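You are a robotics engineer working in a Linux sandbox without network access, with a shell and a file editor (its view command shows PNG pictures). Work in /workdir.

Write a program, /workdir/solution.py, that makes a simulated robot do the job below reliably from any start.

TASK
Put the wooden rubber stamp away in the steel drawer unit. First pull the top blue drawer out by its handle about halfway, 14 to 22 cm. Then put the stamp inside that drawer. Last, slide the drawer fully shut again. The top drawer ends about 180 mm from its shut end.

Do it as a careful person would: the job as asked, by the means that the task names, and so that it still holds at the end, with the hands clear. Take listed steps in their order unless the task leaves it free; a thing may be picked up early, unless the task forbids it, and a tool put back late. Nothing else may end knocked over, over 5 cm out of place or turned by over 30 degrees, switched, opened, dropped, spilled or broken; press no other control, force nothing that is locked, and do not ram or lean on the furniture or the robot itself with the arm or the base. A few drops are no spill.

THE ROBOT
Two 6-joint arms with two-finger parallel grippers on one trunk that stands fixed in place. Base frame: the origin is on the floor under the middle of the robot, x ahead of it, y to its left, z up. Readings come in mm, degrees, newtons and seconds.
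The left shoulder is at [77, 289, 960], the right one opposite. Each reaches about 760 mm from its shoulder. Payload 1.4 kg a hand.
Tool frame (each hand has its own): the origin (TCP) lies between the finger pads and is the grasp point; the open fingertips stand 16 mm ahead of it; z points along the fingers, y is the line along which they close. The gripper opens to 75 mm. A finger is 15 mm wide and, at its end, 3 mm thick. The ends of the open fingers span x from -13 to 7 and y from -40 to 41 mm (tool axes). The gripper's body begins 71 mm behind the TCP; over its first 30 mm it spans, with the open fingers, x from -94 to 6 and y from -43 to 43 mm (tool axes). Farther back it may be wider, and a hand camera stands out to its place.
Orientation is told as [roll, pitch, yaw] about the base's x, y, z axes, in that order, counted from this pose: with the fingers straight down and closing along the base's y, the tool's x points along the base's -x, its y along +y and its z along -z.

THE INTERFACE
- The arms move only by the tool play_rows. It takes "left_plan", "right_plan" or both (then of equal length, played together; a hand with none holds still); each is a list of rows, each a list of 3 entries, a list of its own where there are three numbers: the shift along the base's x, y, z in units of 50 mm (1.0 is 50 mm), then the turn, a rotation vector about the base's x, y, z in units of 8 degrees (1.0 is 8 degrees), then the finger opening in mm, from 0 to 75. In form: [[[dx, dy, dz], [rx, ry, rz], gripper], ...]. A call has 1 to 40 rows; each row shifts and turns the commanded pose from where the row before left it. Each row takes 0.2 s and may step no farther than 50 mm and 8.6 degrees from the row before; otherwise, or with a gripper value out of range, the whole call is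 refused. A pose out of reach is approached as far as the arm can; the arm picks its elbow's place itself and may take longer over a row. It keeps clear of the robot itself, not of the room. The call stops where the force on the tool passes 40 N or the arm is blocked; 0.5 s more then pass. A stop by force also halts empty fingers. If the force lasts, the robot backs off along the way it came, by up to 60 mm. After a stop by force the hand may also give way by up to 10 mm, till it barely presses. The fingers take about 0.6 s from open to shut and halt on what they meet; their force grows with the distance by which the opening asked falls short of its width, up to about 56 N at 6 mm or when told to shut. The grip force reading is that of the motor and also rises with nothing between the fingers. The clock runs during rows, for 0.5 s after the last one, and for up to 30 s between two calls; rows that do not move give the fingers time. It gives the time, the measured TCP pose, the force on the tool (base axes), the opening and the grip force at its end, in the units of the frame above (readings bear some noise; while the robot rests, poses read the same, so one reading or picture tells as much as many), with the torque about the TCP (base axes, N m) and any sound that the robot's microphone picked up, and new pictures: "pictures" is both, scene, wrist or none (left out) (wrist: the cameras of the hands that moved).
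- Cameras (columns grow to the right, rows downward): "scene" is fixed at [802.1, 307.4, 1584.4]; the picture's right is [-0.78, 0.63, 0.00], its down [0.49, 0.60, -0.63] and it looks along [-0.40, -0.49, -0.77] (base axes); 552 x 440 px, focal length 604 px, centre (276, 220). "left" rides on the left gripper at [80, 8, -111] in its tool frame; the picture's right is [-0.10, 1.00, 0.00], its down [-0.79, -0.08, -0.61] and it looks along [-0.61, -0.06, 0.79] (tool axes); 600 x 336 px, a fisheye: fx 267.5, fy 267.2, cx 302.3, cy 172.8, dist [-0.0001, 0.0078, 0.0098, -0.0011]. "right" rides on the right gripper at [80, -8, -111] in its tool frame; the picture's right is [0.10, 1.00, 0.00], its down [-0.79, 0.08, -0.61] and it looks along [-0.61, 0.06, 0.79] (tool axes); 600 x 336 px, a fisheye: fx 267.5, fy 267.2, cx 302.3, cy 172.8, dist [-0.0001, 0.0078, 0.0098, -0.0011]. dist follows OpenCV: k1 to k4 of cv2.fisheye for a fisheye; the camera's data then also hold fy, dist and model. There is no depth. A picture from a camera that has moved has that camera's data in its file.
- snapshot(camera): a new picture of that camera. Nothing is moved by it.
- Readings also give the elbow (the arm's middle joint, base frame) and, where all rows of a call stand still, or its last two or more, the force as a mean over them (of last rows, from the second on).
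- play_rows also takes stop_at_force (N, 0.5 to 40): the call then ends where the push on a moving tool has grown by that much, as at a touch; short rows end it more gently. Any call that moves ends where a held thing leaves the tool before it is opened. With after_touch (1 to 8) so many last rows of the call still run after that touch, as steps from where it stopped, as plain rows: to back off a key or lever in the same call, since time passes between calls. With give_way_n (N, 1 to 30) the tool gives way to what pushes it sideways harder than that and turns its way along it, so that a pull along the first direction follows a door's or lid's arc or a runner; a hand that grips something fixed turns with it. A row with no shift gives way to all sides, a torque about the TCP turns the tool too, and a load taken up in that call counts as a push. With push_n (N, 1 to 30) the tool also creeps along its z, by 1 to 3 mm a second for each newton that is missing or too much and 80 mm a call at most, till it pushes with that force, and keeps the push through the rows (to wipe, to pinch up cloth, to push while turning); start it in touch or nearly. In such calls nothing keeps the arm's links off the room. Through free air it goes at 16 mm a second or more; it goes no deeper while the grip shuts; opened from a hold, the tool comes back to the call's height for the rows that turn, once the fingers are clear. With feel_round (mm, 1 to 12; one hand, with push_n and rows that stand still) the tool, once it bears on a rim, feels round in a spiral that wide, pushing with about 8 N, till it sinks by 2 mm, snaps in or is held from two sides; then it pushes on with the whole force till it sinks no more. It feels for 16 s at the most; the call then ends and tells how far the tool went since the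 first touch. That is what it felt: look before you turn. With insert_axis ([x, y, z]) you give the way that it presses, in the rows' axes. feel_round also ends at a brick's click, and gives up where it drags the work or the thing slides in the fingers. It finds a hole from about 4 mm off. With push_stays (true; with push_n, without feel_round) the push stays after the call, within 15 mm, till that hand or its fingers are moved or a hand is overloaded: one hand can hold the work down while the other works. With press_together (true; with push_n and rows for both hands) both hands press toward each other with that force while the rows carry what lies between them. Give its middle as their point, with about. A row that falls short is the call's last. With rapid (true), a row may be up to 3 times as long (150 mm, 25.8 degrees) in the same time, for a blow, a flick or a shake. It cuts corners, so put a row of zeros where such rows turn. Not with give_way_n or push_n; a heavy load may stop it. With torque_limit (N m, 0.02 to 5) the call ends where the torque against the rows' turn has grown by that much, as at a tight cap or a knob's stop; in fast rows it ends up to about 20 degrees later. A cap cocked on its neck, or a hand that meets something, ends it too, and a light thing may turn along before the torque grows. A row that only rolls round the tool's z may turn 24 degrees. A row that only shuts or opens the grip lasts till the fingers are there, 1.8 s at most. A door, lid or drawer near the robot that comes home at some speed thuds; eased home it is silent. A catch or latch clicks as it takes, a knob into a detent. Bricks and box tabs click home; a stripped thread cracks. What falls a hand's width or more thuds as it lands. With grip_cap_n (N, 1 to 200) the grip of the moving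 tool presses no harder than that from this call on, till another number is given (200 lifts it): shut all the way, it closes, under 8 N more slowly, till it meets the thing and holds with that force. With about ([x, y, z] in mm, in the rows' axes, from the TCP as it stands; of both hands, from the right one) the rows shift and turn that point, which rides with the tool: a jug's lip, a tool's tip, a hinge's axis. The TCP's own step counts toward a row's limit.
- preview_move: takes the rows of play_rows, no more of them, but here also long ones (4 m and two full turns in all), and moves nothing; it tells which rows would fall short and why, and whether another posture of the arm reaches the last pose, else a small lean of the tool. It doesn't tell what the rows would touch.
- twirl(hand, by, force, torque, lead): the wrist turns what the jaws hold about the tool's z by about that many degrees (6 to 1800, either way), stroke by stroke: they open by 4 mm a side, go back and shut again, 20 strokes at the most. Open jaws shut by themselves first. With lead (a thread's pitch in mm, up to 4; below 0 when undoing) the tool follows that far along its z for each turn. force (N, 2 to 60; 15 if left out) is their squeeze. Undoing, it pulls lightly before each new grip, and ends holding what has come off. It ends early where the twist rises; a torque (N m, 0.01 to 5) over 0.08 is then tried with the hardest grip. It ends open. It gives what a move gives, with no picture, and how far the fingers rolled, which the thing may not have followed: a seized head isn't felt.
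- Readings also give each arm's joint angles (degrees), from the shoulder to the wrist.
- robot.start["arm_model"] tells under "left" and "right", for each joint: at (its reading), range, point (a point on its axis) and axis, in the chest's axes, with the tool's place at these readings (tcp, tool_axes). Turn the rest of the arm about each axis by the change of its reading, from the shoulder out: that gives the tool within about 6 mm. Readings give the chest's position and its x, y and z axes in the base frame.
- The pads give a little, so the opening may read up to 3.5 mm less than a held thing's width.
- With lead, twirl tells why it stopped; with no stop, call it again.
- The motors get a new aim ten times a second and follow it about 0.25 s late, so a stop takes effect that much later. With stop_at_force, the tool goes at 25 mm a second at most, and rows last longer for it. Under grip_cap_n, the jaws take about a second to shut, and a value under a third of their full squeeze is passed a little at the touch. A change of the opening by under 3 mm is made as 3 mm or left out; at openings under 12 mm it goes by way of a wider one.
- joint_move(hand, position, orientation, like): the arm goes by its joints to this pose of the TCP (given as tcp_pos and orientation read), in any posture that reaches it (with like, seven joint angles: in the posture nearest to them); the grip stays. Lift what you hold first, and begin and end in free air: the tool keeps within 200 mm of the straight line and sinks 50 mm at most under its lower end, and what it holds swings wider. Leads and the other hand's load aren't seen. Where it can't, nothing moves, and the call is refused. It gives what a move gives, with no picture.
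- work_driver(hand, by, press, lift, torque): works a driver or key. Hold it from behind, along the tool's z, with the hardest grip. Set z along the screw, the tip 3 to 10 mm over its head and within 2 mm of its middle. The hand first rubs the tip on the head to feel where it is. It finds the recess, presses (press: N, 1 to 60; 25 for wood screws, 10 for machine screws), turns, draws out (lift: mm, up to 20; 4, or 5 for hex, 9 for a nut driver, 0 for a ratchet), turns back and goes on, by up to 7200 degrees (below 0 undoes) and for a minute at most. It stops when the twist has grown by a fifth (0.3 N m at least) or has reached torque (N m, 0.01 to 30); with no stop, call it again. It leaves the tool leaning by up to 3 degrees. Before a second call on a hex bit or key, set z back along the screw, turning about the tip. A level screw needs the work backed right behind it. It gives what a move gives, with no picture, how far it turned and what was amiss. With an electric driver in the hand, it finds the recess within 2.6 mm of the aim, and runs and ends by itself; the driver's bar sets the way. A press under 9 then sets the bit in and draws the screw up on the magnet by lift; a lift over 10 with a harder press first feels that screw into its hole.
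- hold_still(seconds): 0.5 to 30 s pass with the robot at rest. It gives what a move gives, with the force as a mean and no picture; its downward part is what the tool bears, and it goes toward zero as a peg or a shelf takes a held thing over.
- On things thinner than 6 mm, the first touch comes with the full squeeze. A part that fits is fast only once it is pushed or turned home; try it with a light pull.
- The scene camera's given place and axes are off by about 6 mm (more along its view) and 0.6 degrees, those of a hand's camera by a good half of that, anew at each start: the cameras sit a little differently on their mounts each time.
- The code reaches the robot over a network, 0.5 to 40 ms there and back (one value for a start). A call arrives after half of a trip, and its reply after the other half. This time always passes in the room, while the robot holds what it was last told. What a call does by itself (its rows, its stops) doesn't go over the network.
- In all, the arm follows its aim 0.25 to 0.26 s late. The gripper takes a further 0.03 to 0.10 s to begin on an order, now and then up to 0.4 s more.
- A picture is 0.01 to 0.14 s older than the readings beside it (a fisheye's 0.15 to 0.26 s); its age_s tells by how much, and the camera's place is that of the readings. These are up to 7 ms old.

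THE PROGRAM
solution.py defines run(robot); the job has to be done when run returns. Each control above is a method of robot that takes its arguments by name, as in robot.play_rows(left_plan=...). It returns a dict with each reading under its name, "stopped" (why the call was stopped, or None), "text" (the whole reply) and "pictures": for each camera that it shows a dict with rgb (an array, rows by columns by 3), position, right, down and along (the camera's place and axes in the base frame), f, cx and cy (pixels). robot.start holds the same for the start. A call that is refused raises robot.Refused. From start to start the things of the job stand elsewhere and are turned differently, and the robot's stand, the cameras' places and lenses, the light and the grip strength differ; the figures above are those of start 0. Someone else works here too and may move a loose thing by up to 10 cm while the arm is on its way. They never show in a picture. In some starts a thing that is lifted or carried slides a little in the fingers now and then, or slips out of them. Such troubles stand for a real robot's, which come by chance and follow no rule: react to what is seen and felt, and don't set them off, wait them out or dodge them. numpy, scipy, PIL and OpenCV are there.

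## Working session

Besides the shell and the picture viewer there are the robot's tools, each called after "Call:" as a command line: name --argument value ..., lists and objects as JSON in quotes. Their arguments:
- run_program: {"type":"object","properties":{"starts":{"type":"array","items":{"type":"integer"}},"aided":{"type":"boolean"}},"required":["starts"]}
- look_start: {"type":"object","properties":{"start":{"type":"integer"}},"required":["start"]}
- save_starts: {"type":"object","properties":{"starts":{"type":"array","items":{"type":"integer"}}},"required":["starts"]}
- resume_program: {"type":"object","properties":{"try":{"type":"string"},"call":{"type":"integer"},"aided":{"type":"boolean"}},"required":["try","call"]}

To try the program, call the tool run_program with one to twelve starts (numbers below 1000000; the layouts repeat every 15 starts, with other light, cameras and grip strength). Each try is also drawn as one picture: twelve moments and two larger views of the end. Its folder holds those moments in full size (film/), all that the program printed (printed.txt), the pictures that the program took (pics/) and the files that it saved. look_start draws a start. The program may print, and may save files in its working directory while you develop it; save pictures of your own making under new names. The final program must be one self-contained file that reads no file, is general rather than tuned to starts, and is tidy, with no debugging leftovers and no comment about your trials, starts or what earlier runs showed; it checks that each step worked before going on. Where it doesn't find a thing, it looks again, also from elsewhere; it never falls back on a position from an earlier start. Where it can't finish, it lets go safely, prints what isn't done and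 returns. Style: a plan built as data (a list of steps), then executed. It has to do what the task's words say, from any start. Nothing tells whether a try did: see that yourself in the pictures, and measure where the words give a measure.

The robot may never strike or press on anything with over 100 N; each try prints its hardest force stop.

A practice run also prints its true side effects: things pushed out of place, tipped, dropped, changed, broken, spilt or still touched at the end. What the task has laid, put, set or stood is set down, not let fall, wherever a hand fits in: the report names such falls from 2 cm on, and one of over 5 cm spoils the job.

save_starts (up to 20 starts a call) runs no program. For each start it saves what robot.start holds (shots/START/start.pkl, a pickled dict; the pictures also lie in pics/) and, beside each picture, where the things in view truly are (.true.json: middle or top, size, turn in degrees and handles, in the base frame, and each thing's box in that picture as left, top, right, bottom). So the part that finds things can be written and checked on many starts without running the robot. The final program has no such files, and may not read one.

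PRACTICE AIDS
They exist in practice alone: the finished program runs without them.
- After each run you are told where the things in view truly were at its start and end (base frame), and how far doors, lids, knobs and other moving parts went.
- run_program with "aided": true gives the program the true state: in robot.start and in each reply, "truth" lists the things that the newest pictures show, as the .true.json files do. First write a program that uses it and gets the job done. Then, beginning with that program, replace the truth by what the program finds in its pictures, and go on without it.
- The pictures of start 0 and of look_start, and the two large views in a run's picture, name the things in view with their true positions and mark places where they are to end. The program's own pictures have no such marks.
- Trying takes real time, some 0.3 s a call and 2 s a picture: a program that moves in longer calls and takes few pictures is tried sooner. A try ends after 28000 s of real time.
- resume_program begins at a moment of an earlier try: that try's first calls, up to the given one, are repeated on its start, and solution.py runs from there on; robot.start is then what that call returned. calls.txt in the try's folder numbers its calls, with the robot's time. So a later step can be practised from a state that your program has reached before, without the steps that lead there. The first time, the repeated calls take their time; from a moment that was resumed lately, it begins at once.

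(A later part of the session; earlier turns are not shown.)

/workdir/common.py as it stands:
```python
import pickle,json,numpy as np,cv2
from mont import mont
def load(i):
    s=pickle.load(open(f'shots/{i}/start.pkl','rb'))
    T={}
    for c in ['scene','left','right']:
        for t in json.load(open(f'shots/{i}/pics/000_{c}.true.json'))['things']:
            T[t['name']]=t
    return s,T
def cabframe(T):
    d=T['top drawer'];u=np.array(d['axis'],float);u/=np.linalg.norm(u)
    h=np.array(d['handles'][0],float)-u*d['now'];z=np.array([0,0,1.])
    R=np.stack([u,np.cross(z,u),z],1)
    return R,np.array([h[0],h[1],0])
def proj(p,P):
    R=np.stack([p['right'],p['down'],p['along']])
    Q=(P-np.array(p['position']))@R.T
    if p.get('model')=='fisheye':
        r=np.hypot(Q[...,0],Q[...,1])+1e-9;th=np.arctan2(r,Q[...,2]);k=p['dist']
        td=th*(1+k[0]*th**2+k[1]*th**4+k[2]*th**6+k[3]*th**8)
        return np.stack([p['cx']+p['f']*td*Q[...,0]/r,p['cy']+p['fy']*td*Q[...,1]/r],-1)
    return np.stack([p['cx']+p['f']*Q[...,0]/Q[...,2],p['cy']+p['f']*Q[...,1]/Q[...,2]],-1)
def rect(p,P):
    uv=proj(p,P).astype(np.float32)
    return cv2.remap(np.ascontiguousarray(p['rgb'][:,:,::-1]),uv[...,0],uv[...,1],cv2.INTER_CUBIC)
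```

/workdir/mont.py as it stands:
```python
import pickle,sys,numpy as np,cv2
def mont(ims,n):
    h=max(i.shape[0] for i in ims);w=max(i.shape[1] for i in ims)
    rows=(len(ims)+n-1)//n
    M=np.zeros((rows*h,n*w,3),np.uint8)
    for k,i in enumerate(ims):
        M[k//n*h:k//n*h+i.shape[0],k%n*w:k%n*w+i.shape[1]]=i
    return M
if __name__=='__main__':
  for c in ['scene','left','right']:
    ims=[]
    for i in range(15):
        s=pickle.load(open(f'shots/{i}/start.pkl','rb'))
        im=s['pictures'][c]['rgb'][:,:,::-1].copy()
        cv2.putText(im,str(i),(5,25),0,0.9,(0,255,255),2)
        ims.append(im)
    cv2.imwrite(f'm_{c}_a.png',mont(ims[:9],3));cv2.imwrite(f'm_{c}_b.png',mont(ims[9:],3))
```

View /workdir/t.png

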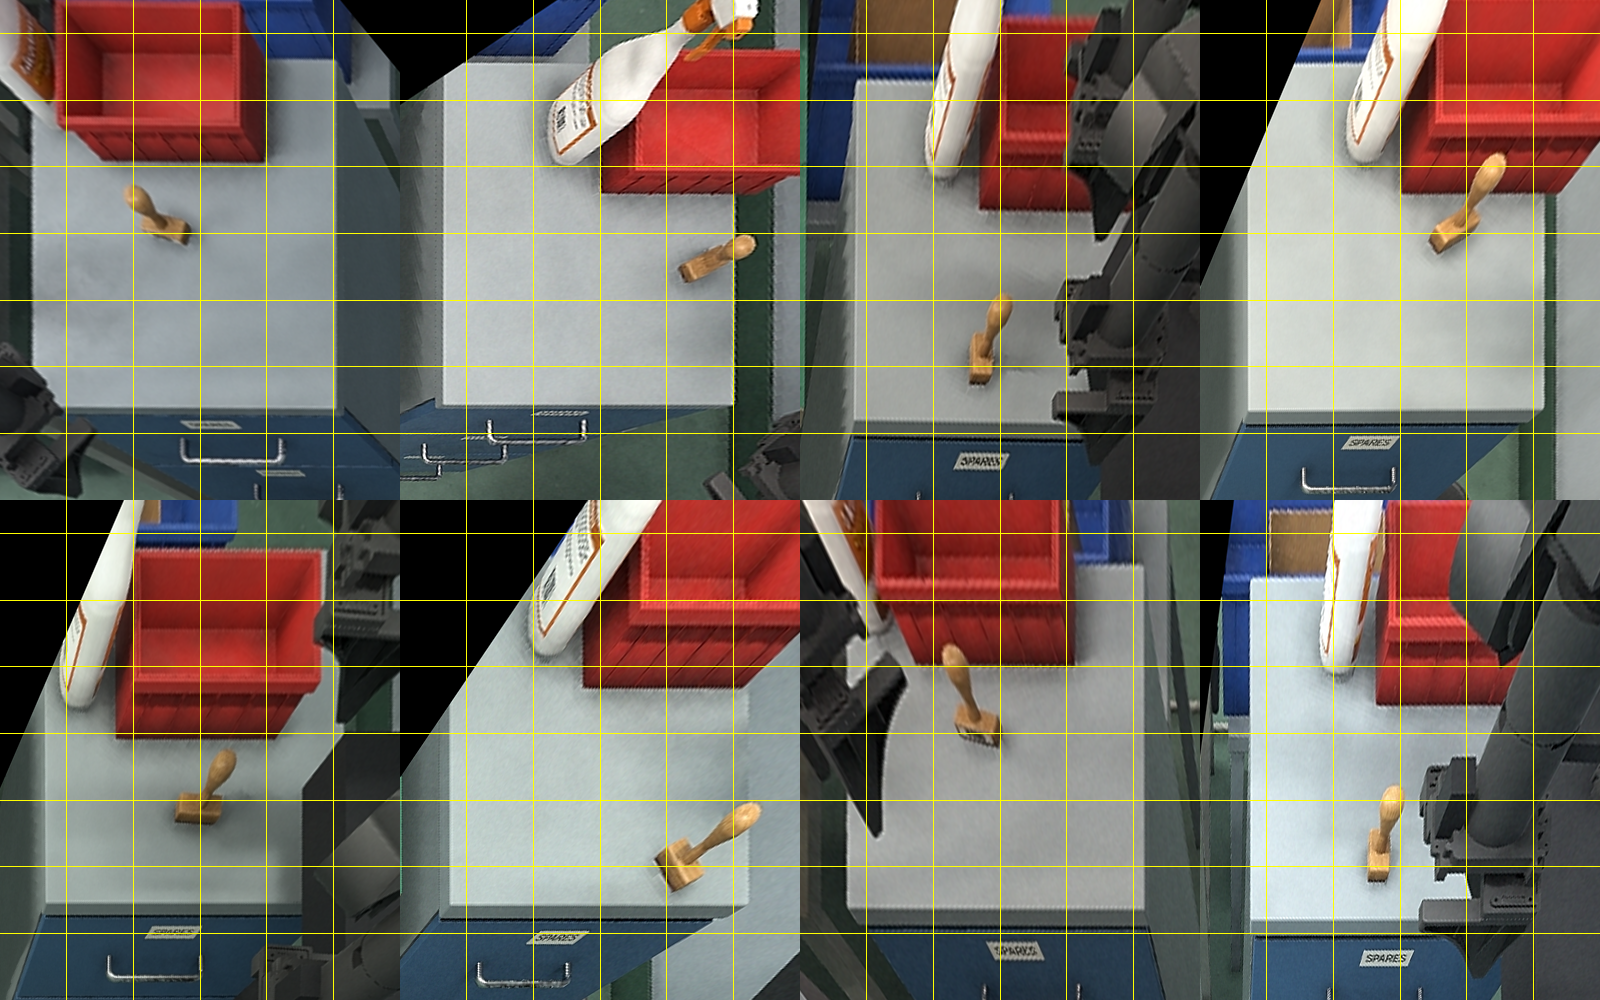

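```bash
cd /workdir; cat > r2.py <<'E'
from common import *
ims=[]
for i in [4,7,9,11,12,15,17,19]:
    s,T=load(i);R,o=cabframe(T)
    zs=np.arange(800,0,-1.4);vs=np.arange(-280,280,1.4)
    Z,V=np.meshgrid(zs,vs,indexing='ij')
    P=np.stack([0*V-42,V,Z],-1)@R.T+o
    im=rect(s['pictures']['scene'],P)
    for z in range(100,800,100): cv2.line(im,(0,int((800-z)/1.4)),(400,int((800-z)/1.4)),(0,255,255),1)
    for v in range(-200,300,200): cv2.line(im,(int((v+280)/1.4),0),(int((v+280)/1.4),600),(0,255,255),1)
    ims.append(im)
cv2.imwrite('t.png',mont(ims,4))
E
python3 r2.py
```

```text
(no output)
```

View /workdir/t.png

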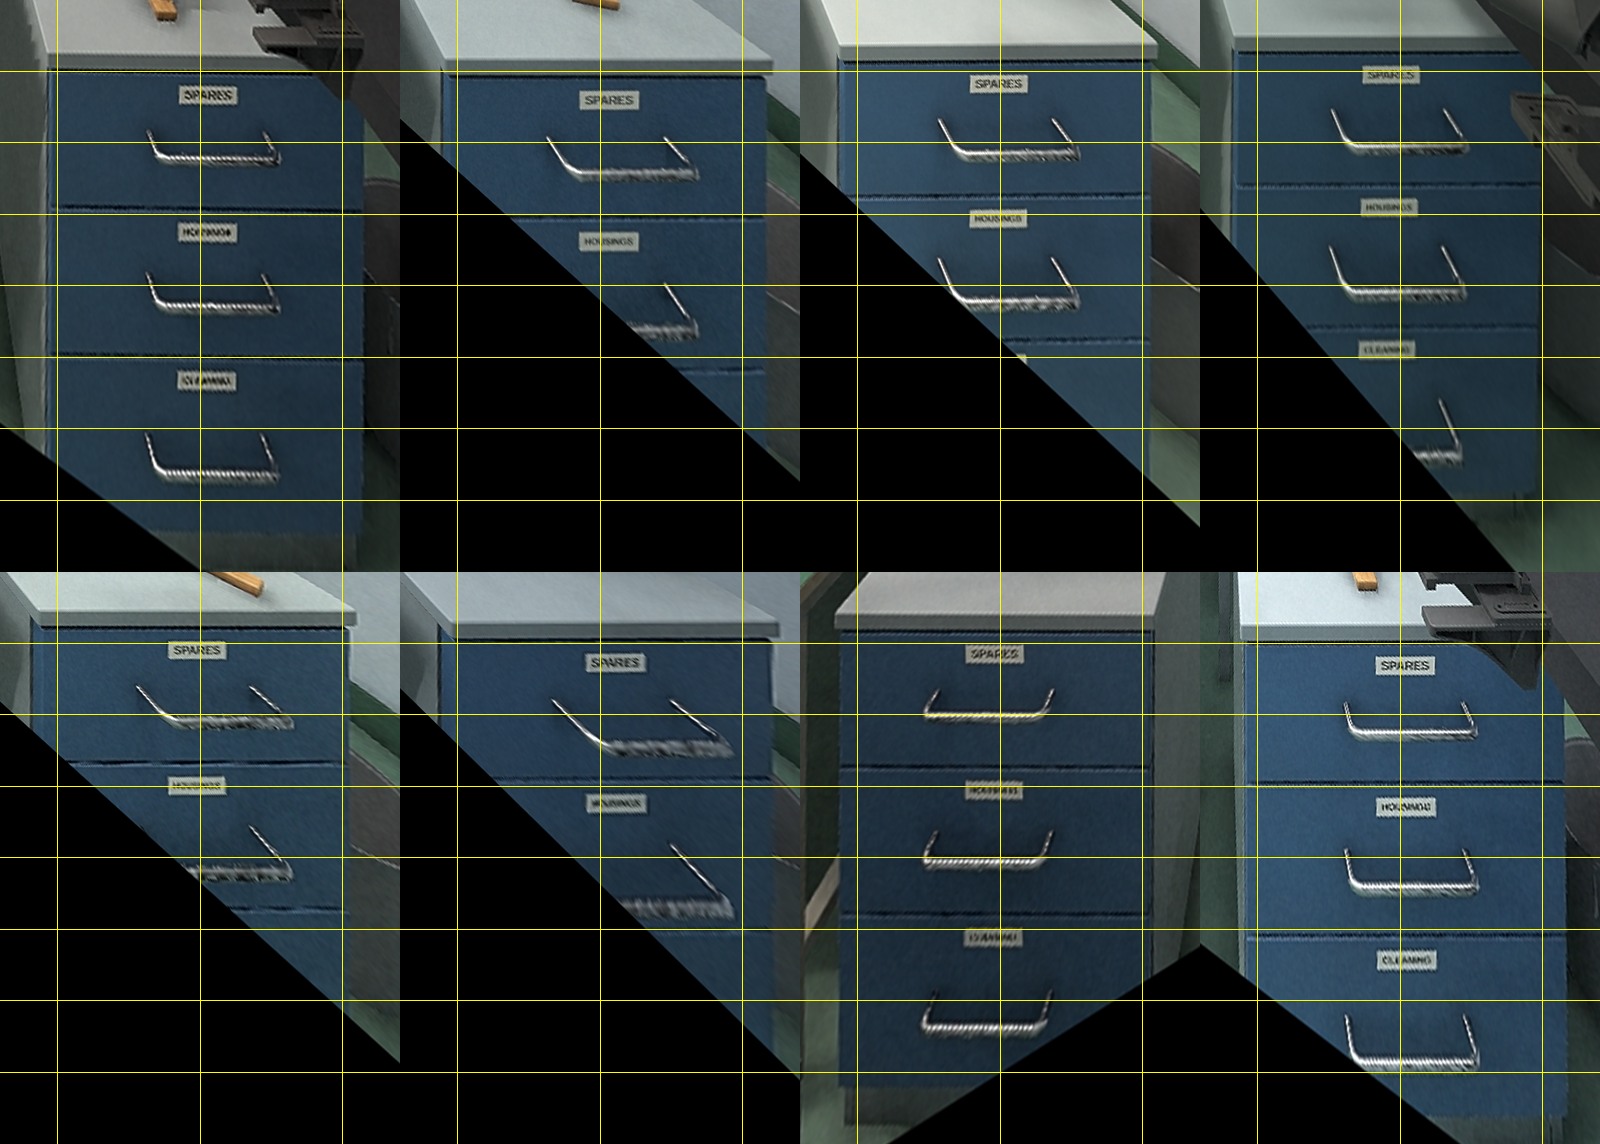

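Call:
look_start --start 17

```text
clock: 0.0
left_tcp_pos: [363.0, 237.4, 949.9]
left_orientation: [0.3, -0.2, 0.1]
left_force: [-0.1, -0.2, 0.2]
left_torque: [0.01, -0.04, 0.02]
left_width: 74.9
left_grip_force: 0.0
left_joint angles: [10.4, 17.8, 0.0, 90.7, 71.3, 90.3, 10.4]
left_elbow: [159.0, 281.9, 1210.9]
right_tcp_pos: [310.9, -117.9, 996.2]
right_orientation: [0.3, 0.2, 0.3]
right_force: [-0.4, -0.8, -1.0]
right_torque: [0.0, -0.02, 0.03]
right_width: 74.9
right_grip_force: 0.1
right_joint angles: [31.6, 16.6, 0.0, 81.8, 81.6, 89.6, 31.3]
right_elbow: [141.2, -249.9, 1212.9]
chest position: [-0.1, -0.1, 960.1]
chest axes: [[1.0, 0.0004, 0.0], [-0.0004, 1.0, 0.0], [0.0, 0.0, 1.0]]
pictures: runs/002_start17/pics/000_scene.png, runs/002_start17/pics/000_right.png, runs/002_start17/pics/000_left.png
```

```bash
cd /workdir; cat > kin.py <<'E'
import numpy as np,pickle
from scipy.spatial.transform import Rotation as Ro
from scipy.optimize import least_squares
R0=np.diag([-1.,1,-1])
def rot(v): return Ro.from_rotvec(v).as_matrix()
class Arm:
    def __init__(s,start,h):
        m=start['arm_model'][h];k=[0,1,3,4,5,6]
        s.C=np.array(start['chest axes']).T;s.c=np.array(start['chest position'])
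        s.at=np.radians(m['at'])[k];s.lim=np.radians(m['range'])[k]
        s.pt=np.array(m['point'])[k]@s.C.T+s.c;s.ax=np.array(m['axis'])[k]@s.C.T
        s.ax/=np.linalg.norm(s.ax,axis=1)[:,None]
        s.tcp=s.C@m['tcp']+s.c;s.R=s.C@np.array(m['tool_axes']).T
    def fk(s,q):
        R=np.eye(3);t=np.zeros(3);P=[];A=[]
        for i in range(6):
            P.append(R@s.pt[i]+t);A.append(R@s.ax[i])
            Q=rot(s.ax[i]*(q[i]-s.at[i]));t=t+R@(s.pt[i]-Q@s.pt[i]);R=R@Q
        return R@s.tcp+t,R@s.R,np.array(P),np.array(A)
    def ik(s,p,R,q=None,n=60):
        q=s.at.copy() if q is None else q.copy()
        for _ in range(n):
            t,Q,P,A=s.fk(q)
            e=np.r_[(p-t)/300,Ro.from_matrix(R@Q.T).as_rotvec()]
            if np.linalg.norm(e)<1e-3:break
            J=np.vstack([np.cross(A,t-P).T/300,A.T])
            d=np.linalg.solve(J.T@J+1e-3*np.eye(6),J.T@e)
            d*=min(1,.4/np.abs(d).max())
            q=np.clip(q+d,s.lim[:,0],s.lim[:,1])
        return q,np.linalg.norm(e),np.degrees(np.minimum(q-s.lim[:,0],s.lim[:,1]-q))
if __name__=='__main__':
    np.set_printoptions(precision=1,suppress=True,linewidth=150)
    s=pickle.load(open('shots/0/start.pkl','rb'))
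    for h in ['left','right']:
        a=Arm(s,h)
        t,R,P,A=a.fk(np.radians([0,0,90,0,90,0]));print(t,R,P,A,sep='\n')
        t,R,P,A=a.fk(np.radians([0,0,90,88,90,0]));print(t,R,P,sep='\n')
E
python3 kin.py
cat > r3.py <<'E'
from common import *
ims=[]
for i,z in [(10,880),(13,880),(2,880),(3,880),(5,880),(9,880)]:
    s,T=load(i)
    us=np.arange(-300,300,2);vs=np.arange(-500,500,2)
    U,V=np.meshgrid(us,vs,indexing='ij')
    P=np.stack([U,V,0*U+z],-1)
    im=(255*(rect(s['pictures']['scene'],P)/255)**.6).astype(np.uint8)
    for u in range(-200,300,100): cv2.line(im,(0,int((u+300)/2)),(500,int((u+300)/2)),(0,255,255),1)
    for v in range(-400,500,100): cv2.line(im,(int((v+500)/2),0),(int((v+500)/2),500),(0,255,255),1)
    ims.append(im)
cv2.imwrite('t.png',mont(ims,3))
E
python3 r3.py
```

```text
[ 565.3  300.  1239.9]
[[-0. -0.  1.]
 [ 0.  1.  0.]
 [-1.  0. -0.]]
[[  59.9  300.   919.1]
 [  79.9  300.   960. ]
 [  79.9  300.  1224. ]
 [ 324.9  300.  1284. ]
 [ 399.   300.  1323.5]
 [ 434.3  300.  1283.9]]
[[ 0.  0. -1.]
 [-0.  1.  0.]
 [-0.  1.  0.]
 [-0.  1. -0.]
 [ 0. -0.  1.]
 [-1. -0.  0.]]
[ 289.3  300.  1042.2]
[[-1.  0.  0.]
 [-0.  1.  0.]
 [-0.  0. -1.]]
[[  59.9  300.   919.1]
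 [  79.9  300.   960. ]
 [  79.9  300.  1224. ]
 [ 324.9  300.  1284. ]
 [ 367.   300.  1211.4]
 [ 328.7  300.  1174.7]]
[ 565.2 -300.  1240. ]
[[ 0. -0.  1.]
 [ 0.  1.  0.]
 [-1.  0.  0.]]
[[  59.9 -300.   919.1]
 [  79.9 -300.   960. ]
 [  79.9 -300.  1224. ]
 [ 324.9 -300.  1284. ]
 [ 398.9 -300.  1323.4]
 [ 434.2 -300.  1283.9]]
[[ 0.  0.  1.]
 [-0.  1.  0.]
 [-0.  1.  0.]
 [-0.  1. -0.]
 [-0. -0. -1.]
 [ 1.  0.  0.]]
[ 289.3 -300.  1042.3]
[[-1.  0.  0.]
 [ 0.  1.  0.]
 [-0.  0. -1.]]
[[  59.9 -300.   919.1]
 [  79.9 -300.   960. ]
 [  79.9 -300.  1224. ]
 [ 324.9 -300.  1284. ]
 [ 366.9 -300.  1211.4]
 [ 328.7 -300.  1174.8]]
```

View /workdir/t.png

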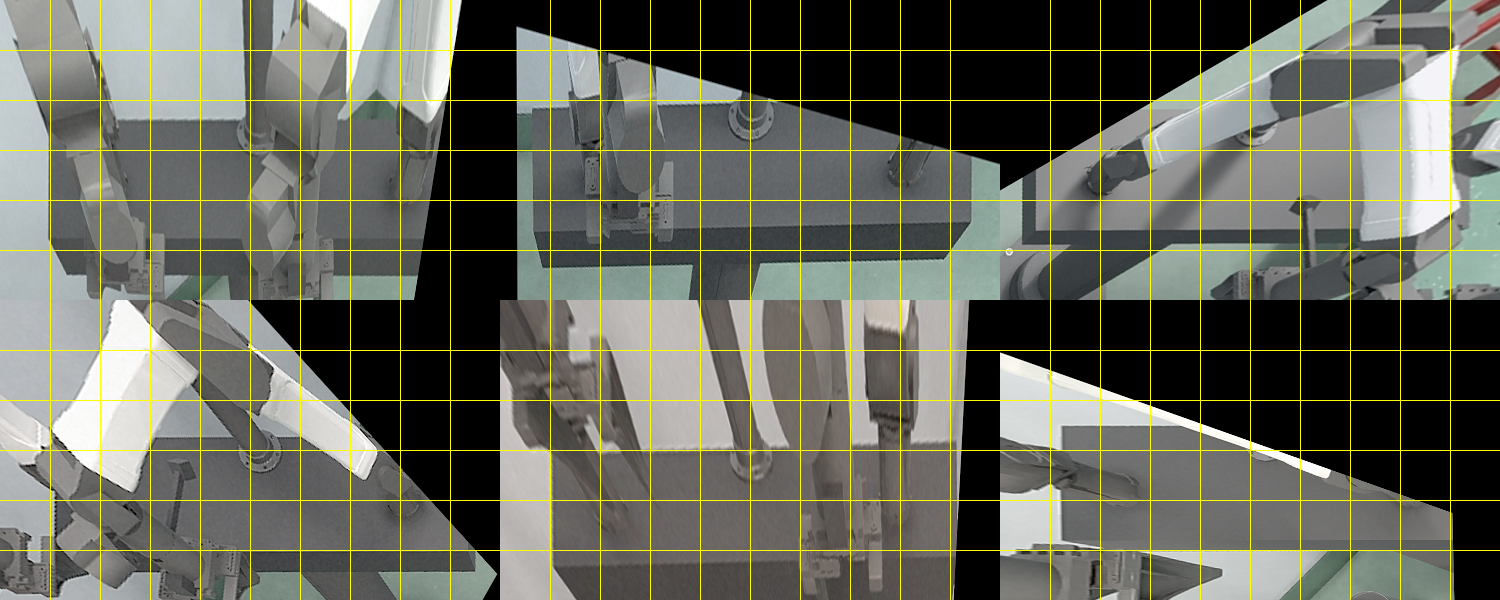

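```bash
cd /workdir; cat > r4.py <<'E'
from common import *
ims=[]
for i,h,pl,off in [(5,'left','x',44),(5,'right','x',44),(10,'left','x',44),(14,'left','x',44),(6,'right','y',0),(7,'left','y',0),(9,'left','y',0),(12,'left','y',0)]:
    s,T=load(i)
    t=np.array(s[h+'_tcp_pos'])
    a=np.arange(-150,170,.8);zs=np.arange(330,-50,-.8)
    Z,A=np.meshgrid(zs,a,indexing='ij')
    P=t+(np.stack([0*A+off,A,Z],-1) if pl=='x' else np.stack([A,0*A+off,Z],-1))
    im=(255*(rect(s['pictures']['scene'],P)/255)**.55).astype(np.uint8)
    for z in range(0,330,50): cv2.line(im,(0,int((330-z)/.8)),(500,int((330-z)/.8)),(0,255,255),1)
    for v in range(-100,170,50): cv2.line(im,(int((v+150)/.8),0),(int((v+150)/.8),500),(0,255,255) if v else (0,0,255),1)
    ims.append(im)
cv2.imwrite('t.png',mont(ims,4))
E
python3 r4.py
```

```text
(no output)
```

View /workdir/t.png

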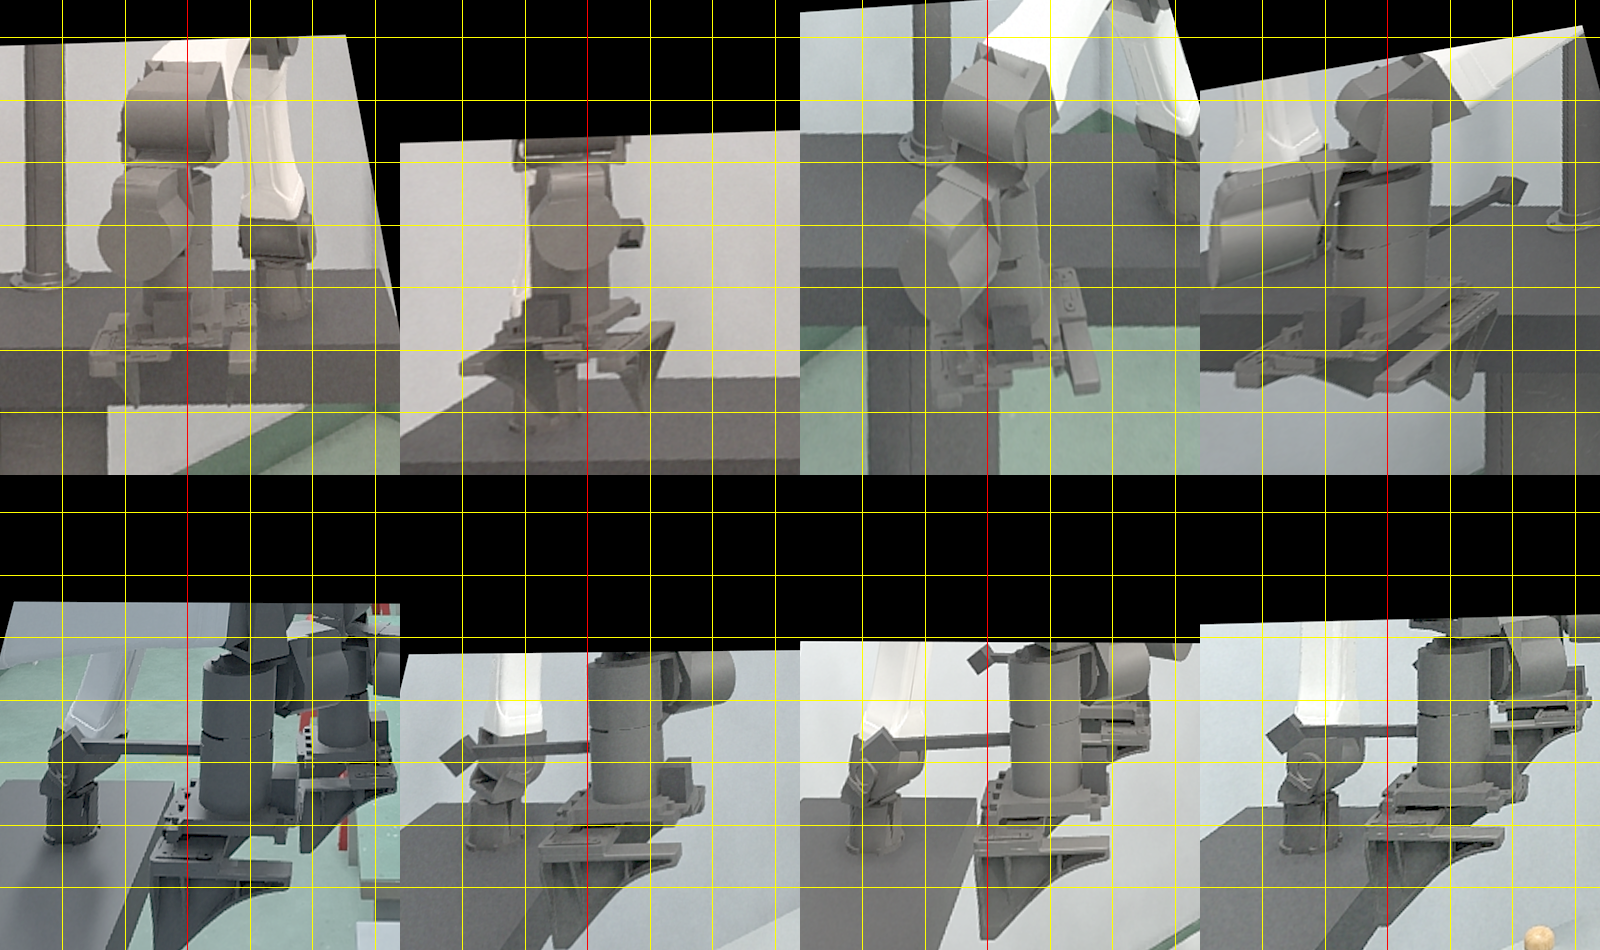

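```bash
cd /workdir; cat > plan1.py <<'E'
from common import *
from kin import *
import sys
np.set_printoptions(precision=0,suppress=True,linewidth=170)
def box(P,lo,hi):
    d=np.maximum(np.array(lo)-P,P-np.array(hi))
    return np.linalg.norm(np.maximum(d,0),axis=-1)+np.minimum(d.max(-1),0)
def spheres(a,q,w):
    t,R,P,A=a.fk(q)
    H=[]
    for s in(1,-1):
        H+=[(0,s*(w/2+12),-60,14),(-40,s*(w/2+12),-62,14),(-80,s*(w/2+12),-62,13),(0,s*33,-80,12),(-85,s*33,-80,12)]
    H+=[(-44,0,-100,32),(-44,0,-140,32),(-44,0,-180,32),(90,0,-115,22),(40,0,-115,8)]
    H=np.array(H);S=[np.c_[H[:,:3]@R.T+t,H[:,3]]]
    wc=t+R@[-44,0,-170];o=P[4]-wc;o/=np.linalg.norm(o)
    S.append([np.r_[wc+o*45,32],np.r_[wc+o*75,32],np.r_[P[3],42],np.r_[P[2],45]])
    S.append([np.r_[P[2]+(P[3]-P[2])*k,36] for k in(.2,.4,.6,.8)])
    S.append([np.r_[P[1]+(P[2]-P[1])*k,30] for k in(.3,.5,.7)])
    return np.vstack(S)
def clear(S,Rc,o,op):
    P=S[:,:3];Q=(P-o)@Rc
    d1=np.minimum(box(P,(-120,-420,840),(140,420,900)),box(P,(-65,-65,0),(65,65,850)))
    d2=np.minimum(box(Q,(-555,-222,0),(-40,222,745)),box(Q,(-100,-217,520),(-42+op,217,718)))
    return (d1-S[:,3]).min(),(d2-S[:,3]).min()
def gr(Rc,al,be,fl):
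    y=np.array([fl,0,0.]);z=np.array([0,0,-1.]);B=np.stack([np.cross(y,z),y,z],1)
    return Rc@rot(np.radians([0,al,0]))@B@rot(np.radians([0,be,0]))
if __name__=='__main__':
  for i in [0,1,2,4,5,6,7,9,10,11,12,13]:
    s,T=load(i);Rc,o=cabframe(T);res=[]
    for h in['left','right']:
        a=Arm(s,h)
        for fl in(1,-1):
          for al in(12,20,30,45):
            for be in(-45,-30,-15,0,15,30,45):
              for v in(-40,0,40):
                R=gr(Rc,al,be,fl);q=None;m=[];ok=True
                for op,back in[(0,70),(0,0),(90,0),(185,0),(185,60)]:
                    q,e,mg=a.ik(o+Rc@[op,v,632]-R[:,2]*back,R,q,40)
                    if e>3e-3: ok=False;break
                    m.append([mg.min(),*clear(spheres(a,q,40),Rc,o,op)])
                if ok:
                    m=np.min(m,0);res.append((min(m[0]*2,m[1],m[2]*2),h,fl,al,be,v,m,np.degrees(q)))
    res.sort(key=lambda r:-r[0]);print(i,o,Rc[:2,0].round(1).tolist(),len(res))
    for h in['left','right']:
      for r in [r for r in res if r[1]==h][:2]+[r for r in res if r[1]==h and r[4]==0 and r[3]==20][:1]:print('   ',round(r[0]),*r[1:])
E
time python3 plan1.py
```

```text
0 [401. -76.   0.] [-0.7, 0.7] 169
    39 left 1 45 15 -40 [20. 46. 32.] [ 11.  63. 150. -65.  54.  61.]
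    38 left 1 30 15 -40 [31. 52. 19.] [ 17.  49. 144. -33.  63.  63.]
    33 left 1 20 0 -40 [30. 46. 17.] [ 31.  39. 145. -24.  85.  77.]
    32 right 1 20 -15 -40 [45. 49. 16.] [ 68.  63.  80.  31. 114.  19.]
    30 right 1 30 0 0 [22. 30. 28.] [ 71.  81.  47.  66. 117.  29.]
    29 right 1 20 0 -40 [21. 29. 16.] [ 65.  84.  36.  67. 109.  22.]
1 [437.  30.   0.] [-1.0, 0.0] 105
    15 left -1 12 0 40 [40. 26.  7.] [ 68.  51. 106.  19. 101. -23.]
    15 left -1 12 0 0 [46. 26.  7.] [ 65.  46. 117.  12. 101. -25.]
    -5 left -1 20 0 40 [44. -5. 17.] [ 72.  50. 110.  14. 109. -19.]
    15 right 1 12 0 -40 [18. 17.  7.] [ 71.  59.  87.  30. 101. -20.]
    15 right 1 12 0 40 [44. 26.  7.] [ 67.  48. 112.  15. 101. -24.]
    -5 right 1 20 0 -40 [32. -5. 16.] [ 75.  59.  91.  25. 109. -16.]
2 [429. -23.   0.] [-0.7, -0.7] 143
    27 left -1 20 -30 40 [34. 30. 14.] [ 72.  71.  66.  22. 119.  16.]
    23 left -1 20 -15 -40 [39. 23. 16.] [ 73.  70.  65.  41. 114.  24.]
    54 right -1 45 15 40 [35. 54. 32.] [-14.  57. 140. -28.  44.  30.]
    53 right -1 45 15 0 [27. 54. 32.] [ -8.  59. 148. -44.  45.  38.]
    33 right -1 20 0 40 [29. 62. 17.] [  8.  39. 146. -21.  78.  54.]
4 [ 280. -237.    0.] [0.0, 1.0] 129
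    47 left 1 30 -15 0 [40. 47. 27.] [ 49.  47. 133. -33.  83.  55.]
    45 left 1 45 0 40 [39. 45. 46.] [ 41.  56. 134. -43.  58.  51.]
    14 left 1 20 0 40 [31. 14. 16.] [ 51.  48. 118.  -1.  78.  53.]
    54 right 1 30 -15 -40 [34. 54. 27.] [ 56.  67.  76.  54. 119.  56.]
    52 right 1 30 -15 0 [36. 52. 27.] [ 61.  64.  83.  52. 118.  61.]
    33 right 1 20 0 -40 [33. 54. 16.] [ 47.  66.  74.  55. 104.  49.]
5 [401.  66.   0.] [-0.7, 0.7] 123
    57 left 1 45 15 -40 [36. 57. 32.] [-26.  57. 139. -14.  43.  12.]
    50 left 1 45 15 0 [27. 50. 32.] [-22.  58. 148. -29.  43.  18.]
    33 left 1 20 0 -40 [23. 46. 17.] [ -3.  38. 152. -24.  75.  44.]
    13 right 1 12 -15 40 [34. 14.  7.] [ 74.  73.  57.  43. 108.  27.]
    11 right 1 12 -30 -40 [27. 11.  5.] [ 73.  75.  57.  26. 113.  20.]
6 [387.  80.   0.] [-1.0, 0.0] 108
    -17 left -1 12 15 -40 [ 51. -17.  -0.] [ 71.  47. 124.  20. 106. -16.]
    -18 left -1 12 15 0 [ 47. -18.   0.] [ 73.  51. 113.  27. 106. -14.]
    -50 left -1 20 0 40 [ 49. -50.  17.] [ 78.  44. 126.   6. 110. -13.]
    -20 right 1 12 0 40 [ 42. -20.   7.] [ 76.  53. 101.  23. 102. -14.]
    -20 right 1 12 0 0 [ 33. -20.   7.] [ 77.  59.  88.  31. 102. -13.]
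    -50 right 1 20 0 -40 [ 23. -50.  16.] [ 82.  66.  74.  37. 110.  -8.]
7 [436. -40.   0.] [-0.7, 0.7] 160
    50 left 1 30 0 -40 [25. 58. 28.] [ 17.  45. 150. -42.  77.  66.]
    50 left 1 45 15 -40 [32. 50. 32.] [  1.  59. 143. -47.  49.  50.]
    33 left 1 20 0 -40 [34. 56. 17.] [ 21.  40. 141. -20.  82.  67.]
    32 right 1 20 -15 0 [43. 51. 16.] [ 68.  65.  76.  32. 114.  19.]
    32 right 1 20 -15 -40 [34. 38. 16.] [ 66.  73.  58.  41. 114.  17.]
    31 right 1 20 0 40 [31. 31. 16.] [ 67.  74.  57.  57. 109.  23.]
9 [436.  30.   0.] [-0.7, 0.7] 140
    54 left 1 45 15 0 [29. 54. 32.] [ -9.  59. 146. -40.  45.  36.]
    53 left 1 45 15 -40 [37. 53. 32.] [-15.  57. 138. -25.  44.  28.]
    33 left 1 20 0 -40 [30. 62. 17.] [  6.  39. 145. -20.  78.  53.]
    29 right 1 20 -15 40 [36. 29. 16.] [ 73.  72.  60.  43. 114.  24.]
    27 right 1 20 -30 -40 [31. 30. 14.] [ 71.  73.  61.  24. 119.  15.]
10 [401.  -5.   0.] [-0.7, 0.7] 154
    54 left 1 45 15 -40 [27. 54. 32.] [ -8.  59. 148. -44.  45.  38.]
    38 left 1 30 15 -40 [31. 52. 19.] [  0.  48. 144. -23.  58.  44.]
    33 left 1 20 0 -40 [23. 46. 17.] [ 16.  38. 152. -28.  80.  62.]
    23 right 1 20 -15 0 [39. 23. 16.] [ 73.  70.  64.  41. 114.  24.]
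    21 right 1 20 0 40 [21. 21. 16.] [ 72.  82.  41.  67. 108.  28.]
    21 right 1 20 0 40 [21. 21. 16.] [ 72.  82.  41.  67. 108.  28.]
11 [ 280. -287.    0.] [0.0, 1.0] 105
    36 left 1 45 -15 0 [33. 36. 44.] [ 50.  58. 131. -55.  76.  62.]
    34 left 1 45 0 40 [31. 34. 46.] [ 47.  58. 126. -40.  61.  57.]
    -21 left -1 20 0 40 [  7. -21.  17.] [  67.   47.  120.   -5.   82. -111.]
    54 right 1 30 -15 -40 [42. 61. 27.] [ 52.  60.  92.  43. 120.  52.]
    52 right 1 30 0 -40 [28. 52. 28.] [ 46.  69.  74.  60. 110.  50.]
    33 right 1 20 0 -40 [43. 61. 16.] [ 42.  60.  89.  45. 105.  44.]
12 [366. -40.   0.] [-0.7, 0.7] 161
    28 left 1 45 30 -40 [36. 49. 14.] [ -3.  63. 139. -25.  38.  31.]
    28 left 1 45 30 0 [23. 47. 14.] [  4.  66. 146. -46.  39.  43.]
    25 left 1 20 0 -40 [19. 25. 17.] [ 28.  38. 156. -34.  84.  74.]
    22 right 1 20 0 0 [24. 22. 16.] [ 72.  78.  47.  64. 108.  29.]
    17 right 1 20 -15 -40 [41. 17. 16.] [ 74.  68.  68.  39. 114.  25.]
    22 right 1 20 0 0 [24. 22. 16.] [ 72.  78.  47.  64. 108.  29.]
13 [437. -70.   0.] [-1.0, 0.0] 107
    15 left -1 12 0 0 [19. 17.  7.] [ 71.  59.  87.  30. 101. -20.]
    14 left -1 12 0 -40 [37. 26.  7.] [ 69.  53. 100.  23. 101. -22.]
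    -5 left -1 20 0 0 [32. -5. 16.] [ 75.  59.  91.  25. 109. -16.]
    15 right 1 12 0 -40 [46. 26.  7.] [ 65.  46. 117.  12. 101. -25.]
    15 right 1 12 0 0 [48. 25.  7.] [ 62.  42. 127.   5. 101. -28.]
    -6 right 1 20 0 -40 [49. -6. 17.] [ 70.  46. 121.   6. 109. -21.]
real	0m28.884s
user	0m28.820s
sys	0m0.092s
```

```bash
cd /workdir; sed -i 's/for al in(12,20,30,45)/for al in(6,12,20,30,45,60,75,90)/; s/for be in(-45,-30,-15,0,15,30,45)/for be in(-60,-45,-30,-15,0,15,30,45,60)/; s/for i in \[0,1,2,4,5,6,7,9,10,11,12,13\]/for i in [1,6,12]/; s/if r\[1\]==h\]\[:2\]/if r[1]==h][:6]/' plan1.py; python3 plan1.py
cat > r5.py <<'E'
from common import *
ims=[]
for i in [10,13,2,3,5,9,6,14]:
    s,T=load(i);p=s['pictures']['scene']
    im=cv2.resize((255*(p['rgb'][:,:,::-1]/255)**.6).astype(np.uint8),None,fx=.75,fy=.75)
    def ln(a,b,c=(0,255,255)):
        uv=(proj(p,np.linspace(a,b,10))*.75).astype(np.int32);cv2.polylines(im,[uv],False,c,1)
    x0,x1,y,z0,z1=-100,140,420,830,893
    for z in(z0,z1):
        ln((x1,-y,z),(x1,y,z));ln((x0,y,z),(x1,y,z));ln((x0,-y,z),(x1,-y,z))
    ln((x0,-y,z1),(x0,y,z1))
    for a,b in[(1,1),(1,-1),(-1,1),(-1,-1)]:ln((a*60,b*60,100),(a*60,b*60,z0),(0,0,255))
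    ims.append(im)
cv2.imwrite('t.png',mont(ims,4))
E
python3 r5.py
```

```text
1 [437.  30.   0.] [-1.0, 0.0] 171
    15 left -1 12 0 40 [40. 26.  7.] [ 68.  51. 106.  19. 101. -23.]
    15 left -1 12 0 0 [46. 26.  7.] [ 65.  46. 117.  12. 101. -25.]
    15 left -1 12 0 -40 [48. 25.  7.] [ 62.  42. 127.   5. 101. -28.]
    14 left -1 12 -15 40 [48. 18.  7.] [ 64.  42. 127.  -8.  94. -28.]
    14 left -1 12 -15 0 [39. 17.  7.] [ 60.  39. 136. -14.  93. -32.]
    14 left -1 12 -15 -40 [31. 15.  7.] [ 56.  36. 144. -20.  91. -36.]
    -5 left -1 20 0 40 [44. -5. 17.] [ 72.  50. 110.  14. 109. -19.]
    15 right 1 12 0 -40 [18. 17.  7.] [ 71.  59.  87.  30. 101. -20.]
    15 right 1 12 0 40 [44. 26.  7.] [ 67.  48. 112.  15. 101. -24.]
    14 right 1 12 0 0 [37. 27.  7.] [ 69.  53. 100.  23. 101. -22.]
    14 right 1 12 -15 -40 [42. 20.  7.] [ 68.  48. 111.   2.  95. -25.]
    14 right 1 12 -15 0 [47. 19.  7.] [ 65.  44. 122.  -4.  94. -27.]
    14 right 1 12 -15 40 [44. 18.  7.] [ 62.  40. 131. -11.  93. -30.]
    -5 right 1 20 0 -40 [32. -5. 16.] [ 75.  59.  91.  25. 109. -16.]
6 [387.  80.   0.] [-1.0, 0.0] 175
    1 left -1 6 0 40 [51.  1.  1.] [ 69.  43. 121.  13.  96. -21.]
    1 left -1 6 0 0 [44.  1.  1.] [ 66.  40. 131.   7.  95. -24.]
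    1 left -1 6 0 -40 [34.  1.  1.] [ 62.  36. 141.   0.  95. -28.]
    -7 left -1 6 -15 40 [35. -7.  0.] [ 64.  36. 140. -13.  89. -26.]
    -8 left -1 6 -15 0 [26. -8.  0.] [ 60.  34. 149. -19.  88. -31.]
    -9 left -1 6 -15 -40 [18. -9.  0.] [ 54.  32. 157. -25.  86. -36.]
    -50 left -1 20 0 40 [ 49. -50.  17.] [ 78.  44. 126.   6. 110. -13.]
    1 right 1 6 0 40 [39.  1.  1.] [ 73.  53.  99.  26.  96. -17.]
    -1 right 1 6 0 0 [28. -1.  0.] [ 74.  59.  85.  34.  96. -16.]
    -4 right 1 6 -15 -40 [36. -4.  0.] [ 74.  53.  99.  12.  91. -17.]
    -4 right 1 6 -15 0 [44. -4.  0.] [ 72.  48. 110.   6.  91. -19.]
    -5 right 1 6 -15 40 [50. -5.  0.] [ 70.  43. 121.  -1.  90. -21.]
    -12 right 1 6 -30 -40 [ 45. -12.  -0.] [ 71.  48. 120. -17.  86. -19.]
    -50 right 1 20 0 -40 [ 23. -50.  16.] [ 82.  66.  74.  37. 110.  -8.]
12 [366. -40.   0.] [-0.7, 0.7] 247
    37 left 1 60 30 -40 [19. 40. 23.] [ -9.  74. 137. -35.  26.  21.]
    28 left 1 45 30 -40 [36. 49. 14.] [ -3.  63. 139. -25.  38.  31.]
    28 left 1 45 30 0 [23. 47. 14.] [  4.  66. 146. -46.  39.  43.]
    27 left 1 30 15 -40 [22. 27. 19.] [ 10.  49. 153. -39.  61.  55.]
    25 left 1 20 0 -40 [19. 25. 17.] [ 28.  38. 156. -34.  84.  74.]
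    23 left -1 20 -30 0 [12. 28. 14.] [  30.   40.  154.  -25.   56. -106.]
    25 left 1 20 0 -40 [19. 25. 17.] [ 28.  38. 156. -34.  84.  74.]
    22 right 1 20 0 0 [24. 22. 16.] [ 72.  78.  47.  64. 108.  29.]
    17 right 1 20 -15 -40 [41. 17. 16.] [ 74.  68.  68.  39. 114.  25.]
    14 right 1 12 0 40 [43. 15.  7.] [ 71.  63.  77.  45. 101.  27.]
    14 right 1 12 0 0 [35. 15.  7.] [ 69.  71.  60.  53. 101.  25.]
    14 right 1 12 -15 0 [51. 14.  7.] [ 73.  57.  91.  24. 107.  25.]
    14 right 1 12 -15 -40 [45. 38.  7.] [ 70.  63.  77.  31. 107.  22.]
    22 right 1 20 0 0 [24. 22. 16.] [ 72.  78.  47.  64. 108.  29.]
```

View /workdir/t.png

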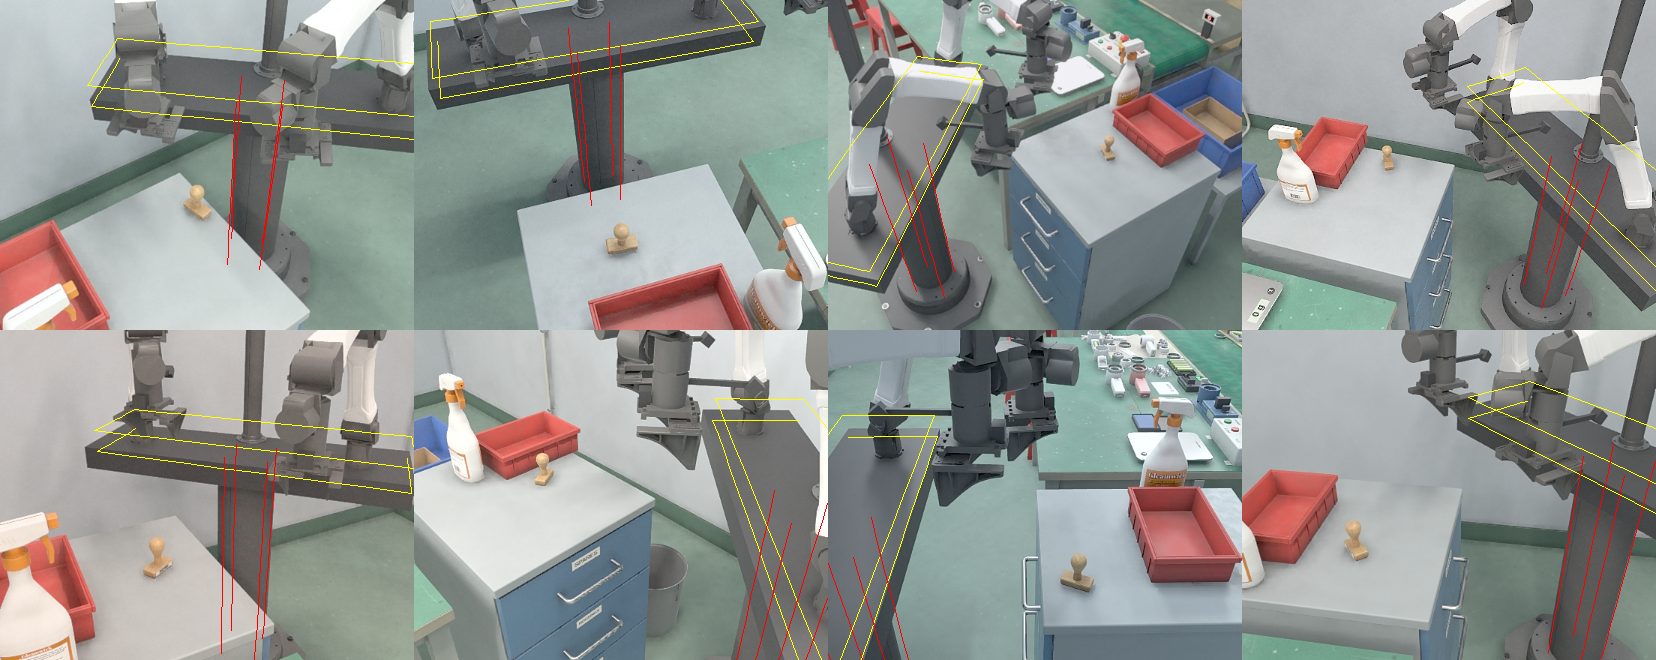

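```bash
cd /workdir; cat > solution.py <<'E'
import numpy as np
from scipy.spatial.transform import Rotation as Ro
R0=np.diag([-1.,1,-1])
def rot(v): return Ro.from_rotvec(v).as_matrix()
def pose(r,h): return np.array(r[h+'_tcp_pos']),Ro.from_euler('xyz',r[h+'_orientation'],degrees=True).as_matrix()@R0
def gr(Rc,al,be,fl):
    y=np.array([fl,0,0.]);z=np.array([0,0,-1.]);B=np.stack([np.cross(y,z),y,z],1)
    return Rc@rot(np.radians([0,al,0]))@B@rot(np.radians([0,be,0]))
def run(robot):
    s=robot.start
    print(s['truth'])
    d=[t for t in s['truth'] if t['name']=='top drawer'][0]
    u=np.array(d['axis'],float);u/=np.linalg.norm(u);Rc=np.stack([u,np.cross([0,0,1],u),[0,0,1]],1);H=np.array(d['handles'][0])
    first=True
    for h,fl in[('left',-1),('right',1)]:
      for al in(0,5,10,15,20):
        p,R=pose(s,h);rows=[]
        G=gr(Rc,al,0,fl)
        W=[H+u*40+[0,0,250],H+u*20+[0,0,70],H]+[H+u*k for k in range(100,230,10)]
        for w in W:
            rows.append([((w-p)/50).tolist(),(np.degrees(Ro.from_matrix(G@R.T).as_rotvec())/8).tolist(),30]);p,R=w,G
        r=robot.preview_move(**{h+'_plan':rows})
        print(h,al,r if first else r['text']);first=False
E
```

```text
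(no output)
```

Call:
run_program --starts '[6]' --aided true

```text
start 6: the program ran to its end; ended at 0 s after 10 calls; force stops 0; side effects: none; picture: runs/003_start6/film.png
truly, at the start (base frame, mm): top drawer middle [567.0, 80.0, 593.0], slid to 0.0 (shut 0.0, open 360.0); rubber stamp middle [491.0, -40.0, 784.0], turned 155.0 degrees; spray bottle trigger middle [693.0, 255.0, 970.0], turned to -0.0 degrees (shut 0.0, open 20.0); spray bottle middle [729.0, 255.0, 880.0], turned 0.0 degrees; red reject tray middle [720.0, 80.0, 780.0], turned -90.0 degrees
truly, at the end (base frame, mm): top drawer middle [567.0, 80.0, 593.0], slid to 0.0 (shut 0.0, open 360.0); rubber stamp middle [491.0, -40.0, 784.0], turned 155.0 degrees; spray bottle trigger middle [693.0, 255.0, 970.0], turned to -0.0 degrees (shut 0.0, open 20.0); spray bottle middle [729.0, 255.0, 880.0], turned 0.0 degrees; red reject tray middle [720.0, 80.0, 780.0], turned -90.0 degrees
truly, parts that move: top drawer slides from 0 (shut) to 360 (open) mm: 0 at the start, 0 to 0 on the way, 0 at the end; spray bottle trigger turns from 0 (shut) to 20 (open) degrees: -0 at the start, -0 to -0 on the way, -0 at the end
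5 left hand would fall short: row 1, 2, 3, 4, 11, 12, 13, 14, 15, 16 (row 1: the arm would meet the other arm; short by 11.0 mm and 10.0 degrees; no clear posture reaches the last pose from here; it does with the tool turned by [0.0, 30.0, 0.0] degrees about the base axes)
left 10 left hand would fall short: row 1, 2, 9, 10, 11, 12, 13, 14, 15, 16 (row 1: the arm would meet the other arm; short by 19.0 mm and 16.0 degrees; no clear posture reaches the last pose from here; it does with the tool turned by [0.0, 30.0, 0.0] degrees about the base axes)
left 15 left hand would fall short: row 1, 2, 3, 4, 5, 6, 7, 8, 9, 10, 11, 12, 13, 14, 15, 16 (row 1: the arm would meet the other arm; short by 27.0 mm and 23.0 degrees; no clear posture reaches the last pose from here; it does with the tool turned by [0.0, 30.0, 0.0] degrees about the base axes)
left 20 left hand would fall short: row 1, 2, 3, 4, 5, 6, 7, 8, 9, 10, 11, 12, 13, 14, 15, 16 (row 1: the arm would meet the other arm; short by 33.0 mm and 28.0 degrees; no clear posture reaches the last pose from here)
right 0 right hand would fall short: row 1, 2, 3, 4, 5, 6, 7, 8, 9, 10, 11, 12, 13, 14, 15, 16 (row 1: the arm would meet the other arm; short by 87.0 mm and 37.0 degrees; no clear posture reaches the last pose from here; it does with the tool turned by [0.0, 15.0, 0.0] degrees about the base axes)
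right 5 right hand would fall short: row 1, 2, 3, 4, 5, 6, 7, 8, 9, 10, 11, 12, 13, 14, 15, 16 (row 1: the arm would meet the other arm; short by 83.0 mm and 35.0 degrees; no clear posture reaches the last pose from here; it does with the tool turned by [0.0, 30.0, 0.0] degrees about the base axes)
right 10 right hand would fall short: row 1, 2, 3, 4, 5, 6, 7, 8, 9, 10, 11, 12, 13, 14, 15, 16 (row 1: the arm would meet the other arm; short by 79.0 mm and 34.0 degrees; no clear posture reaches the last pose from here; it does with the tool turned by [0.0, 30.0, 0.0] degrees about the base axes)
right 15 right hand would fall short: row 1, 2, 3, 4, 5, 6, 7, 8, 9, 10, 11, 12, 13, 14, 15, 16 (row 1: the arm would meet the other arm; short by 77.0 mm and 33.0 degrees; no clear posture reaches the last pose from here; it does with the tool turned by [0.0, 30.0, 0.0] degrees about the base axes)
right 20 right hand would fall short: row 1, 2, 3, 4, 5, 6, 7, 8, 9, 10, 11, 12, 13, 14, 15, 16 (row 1: the arm would meet the other arm; short by 79.0 mm and 34.0 degrees; no clear posture reaches the last pose from here)
```

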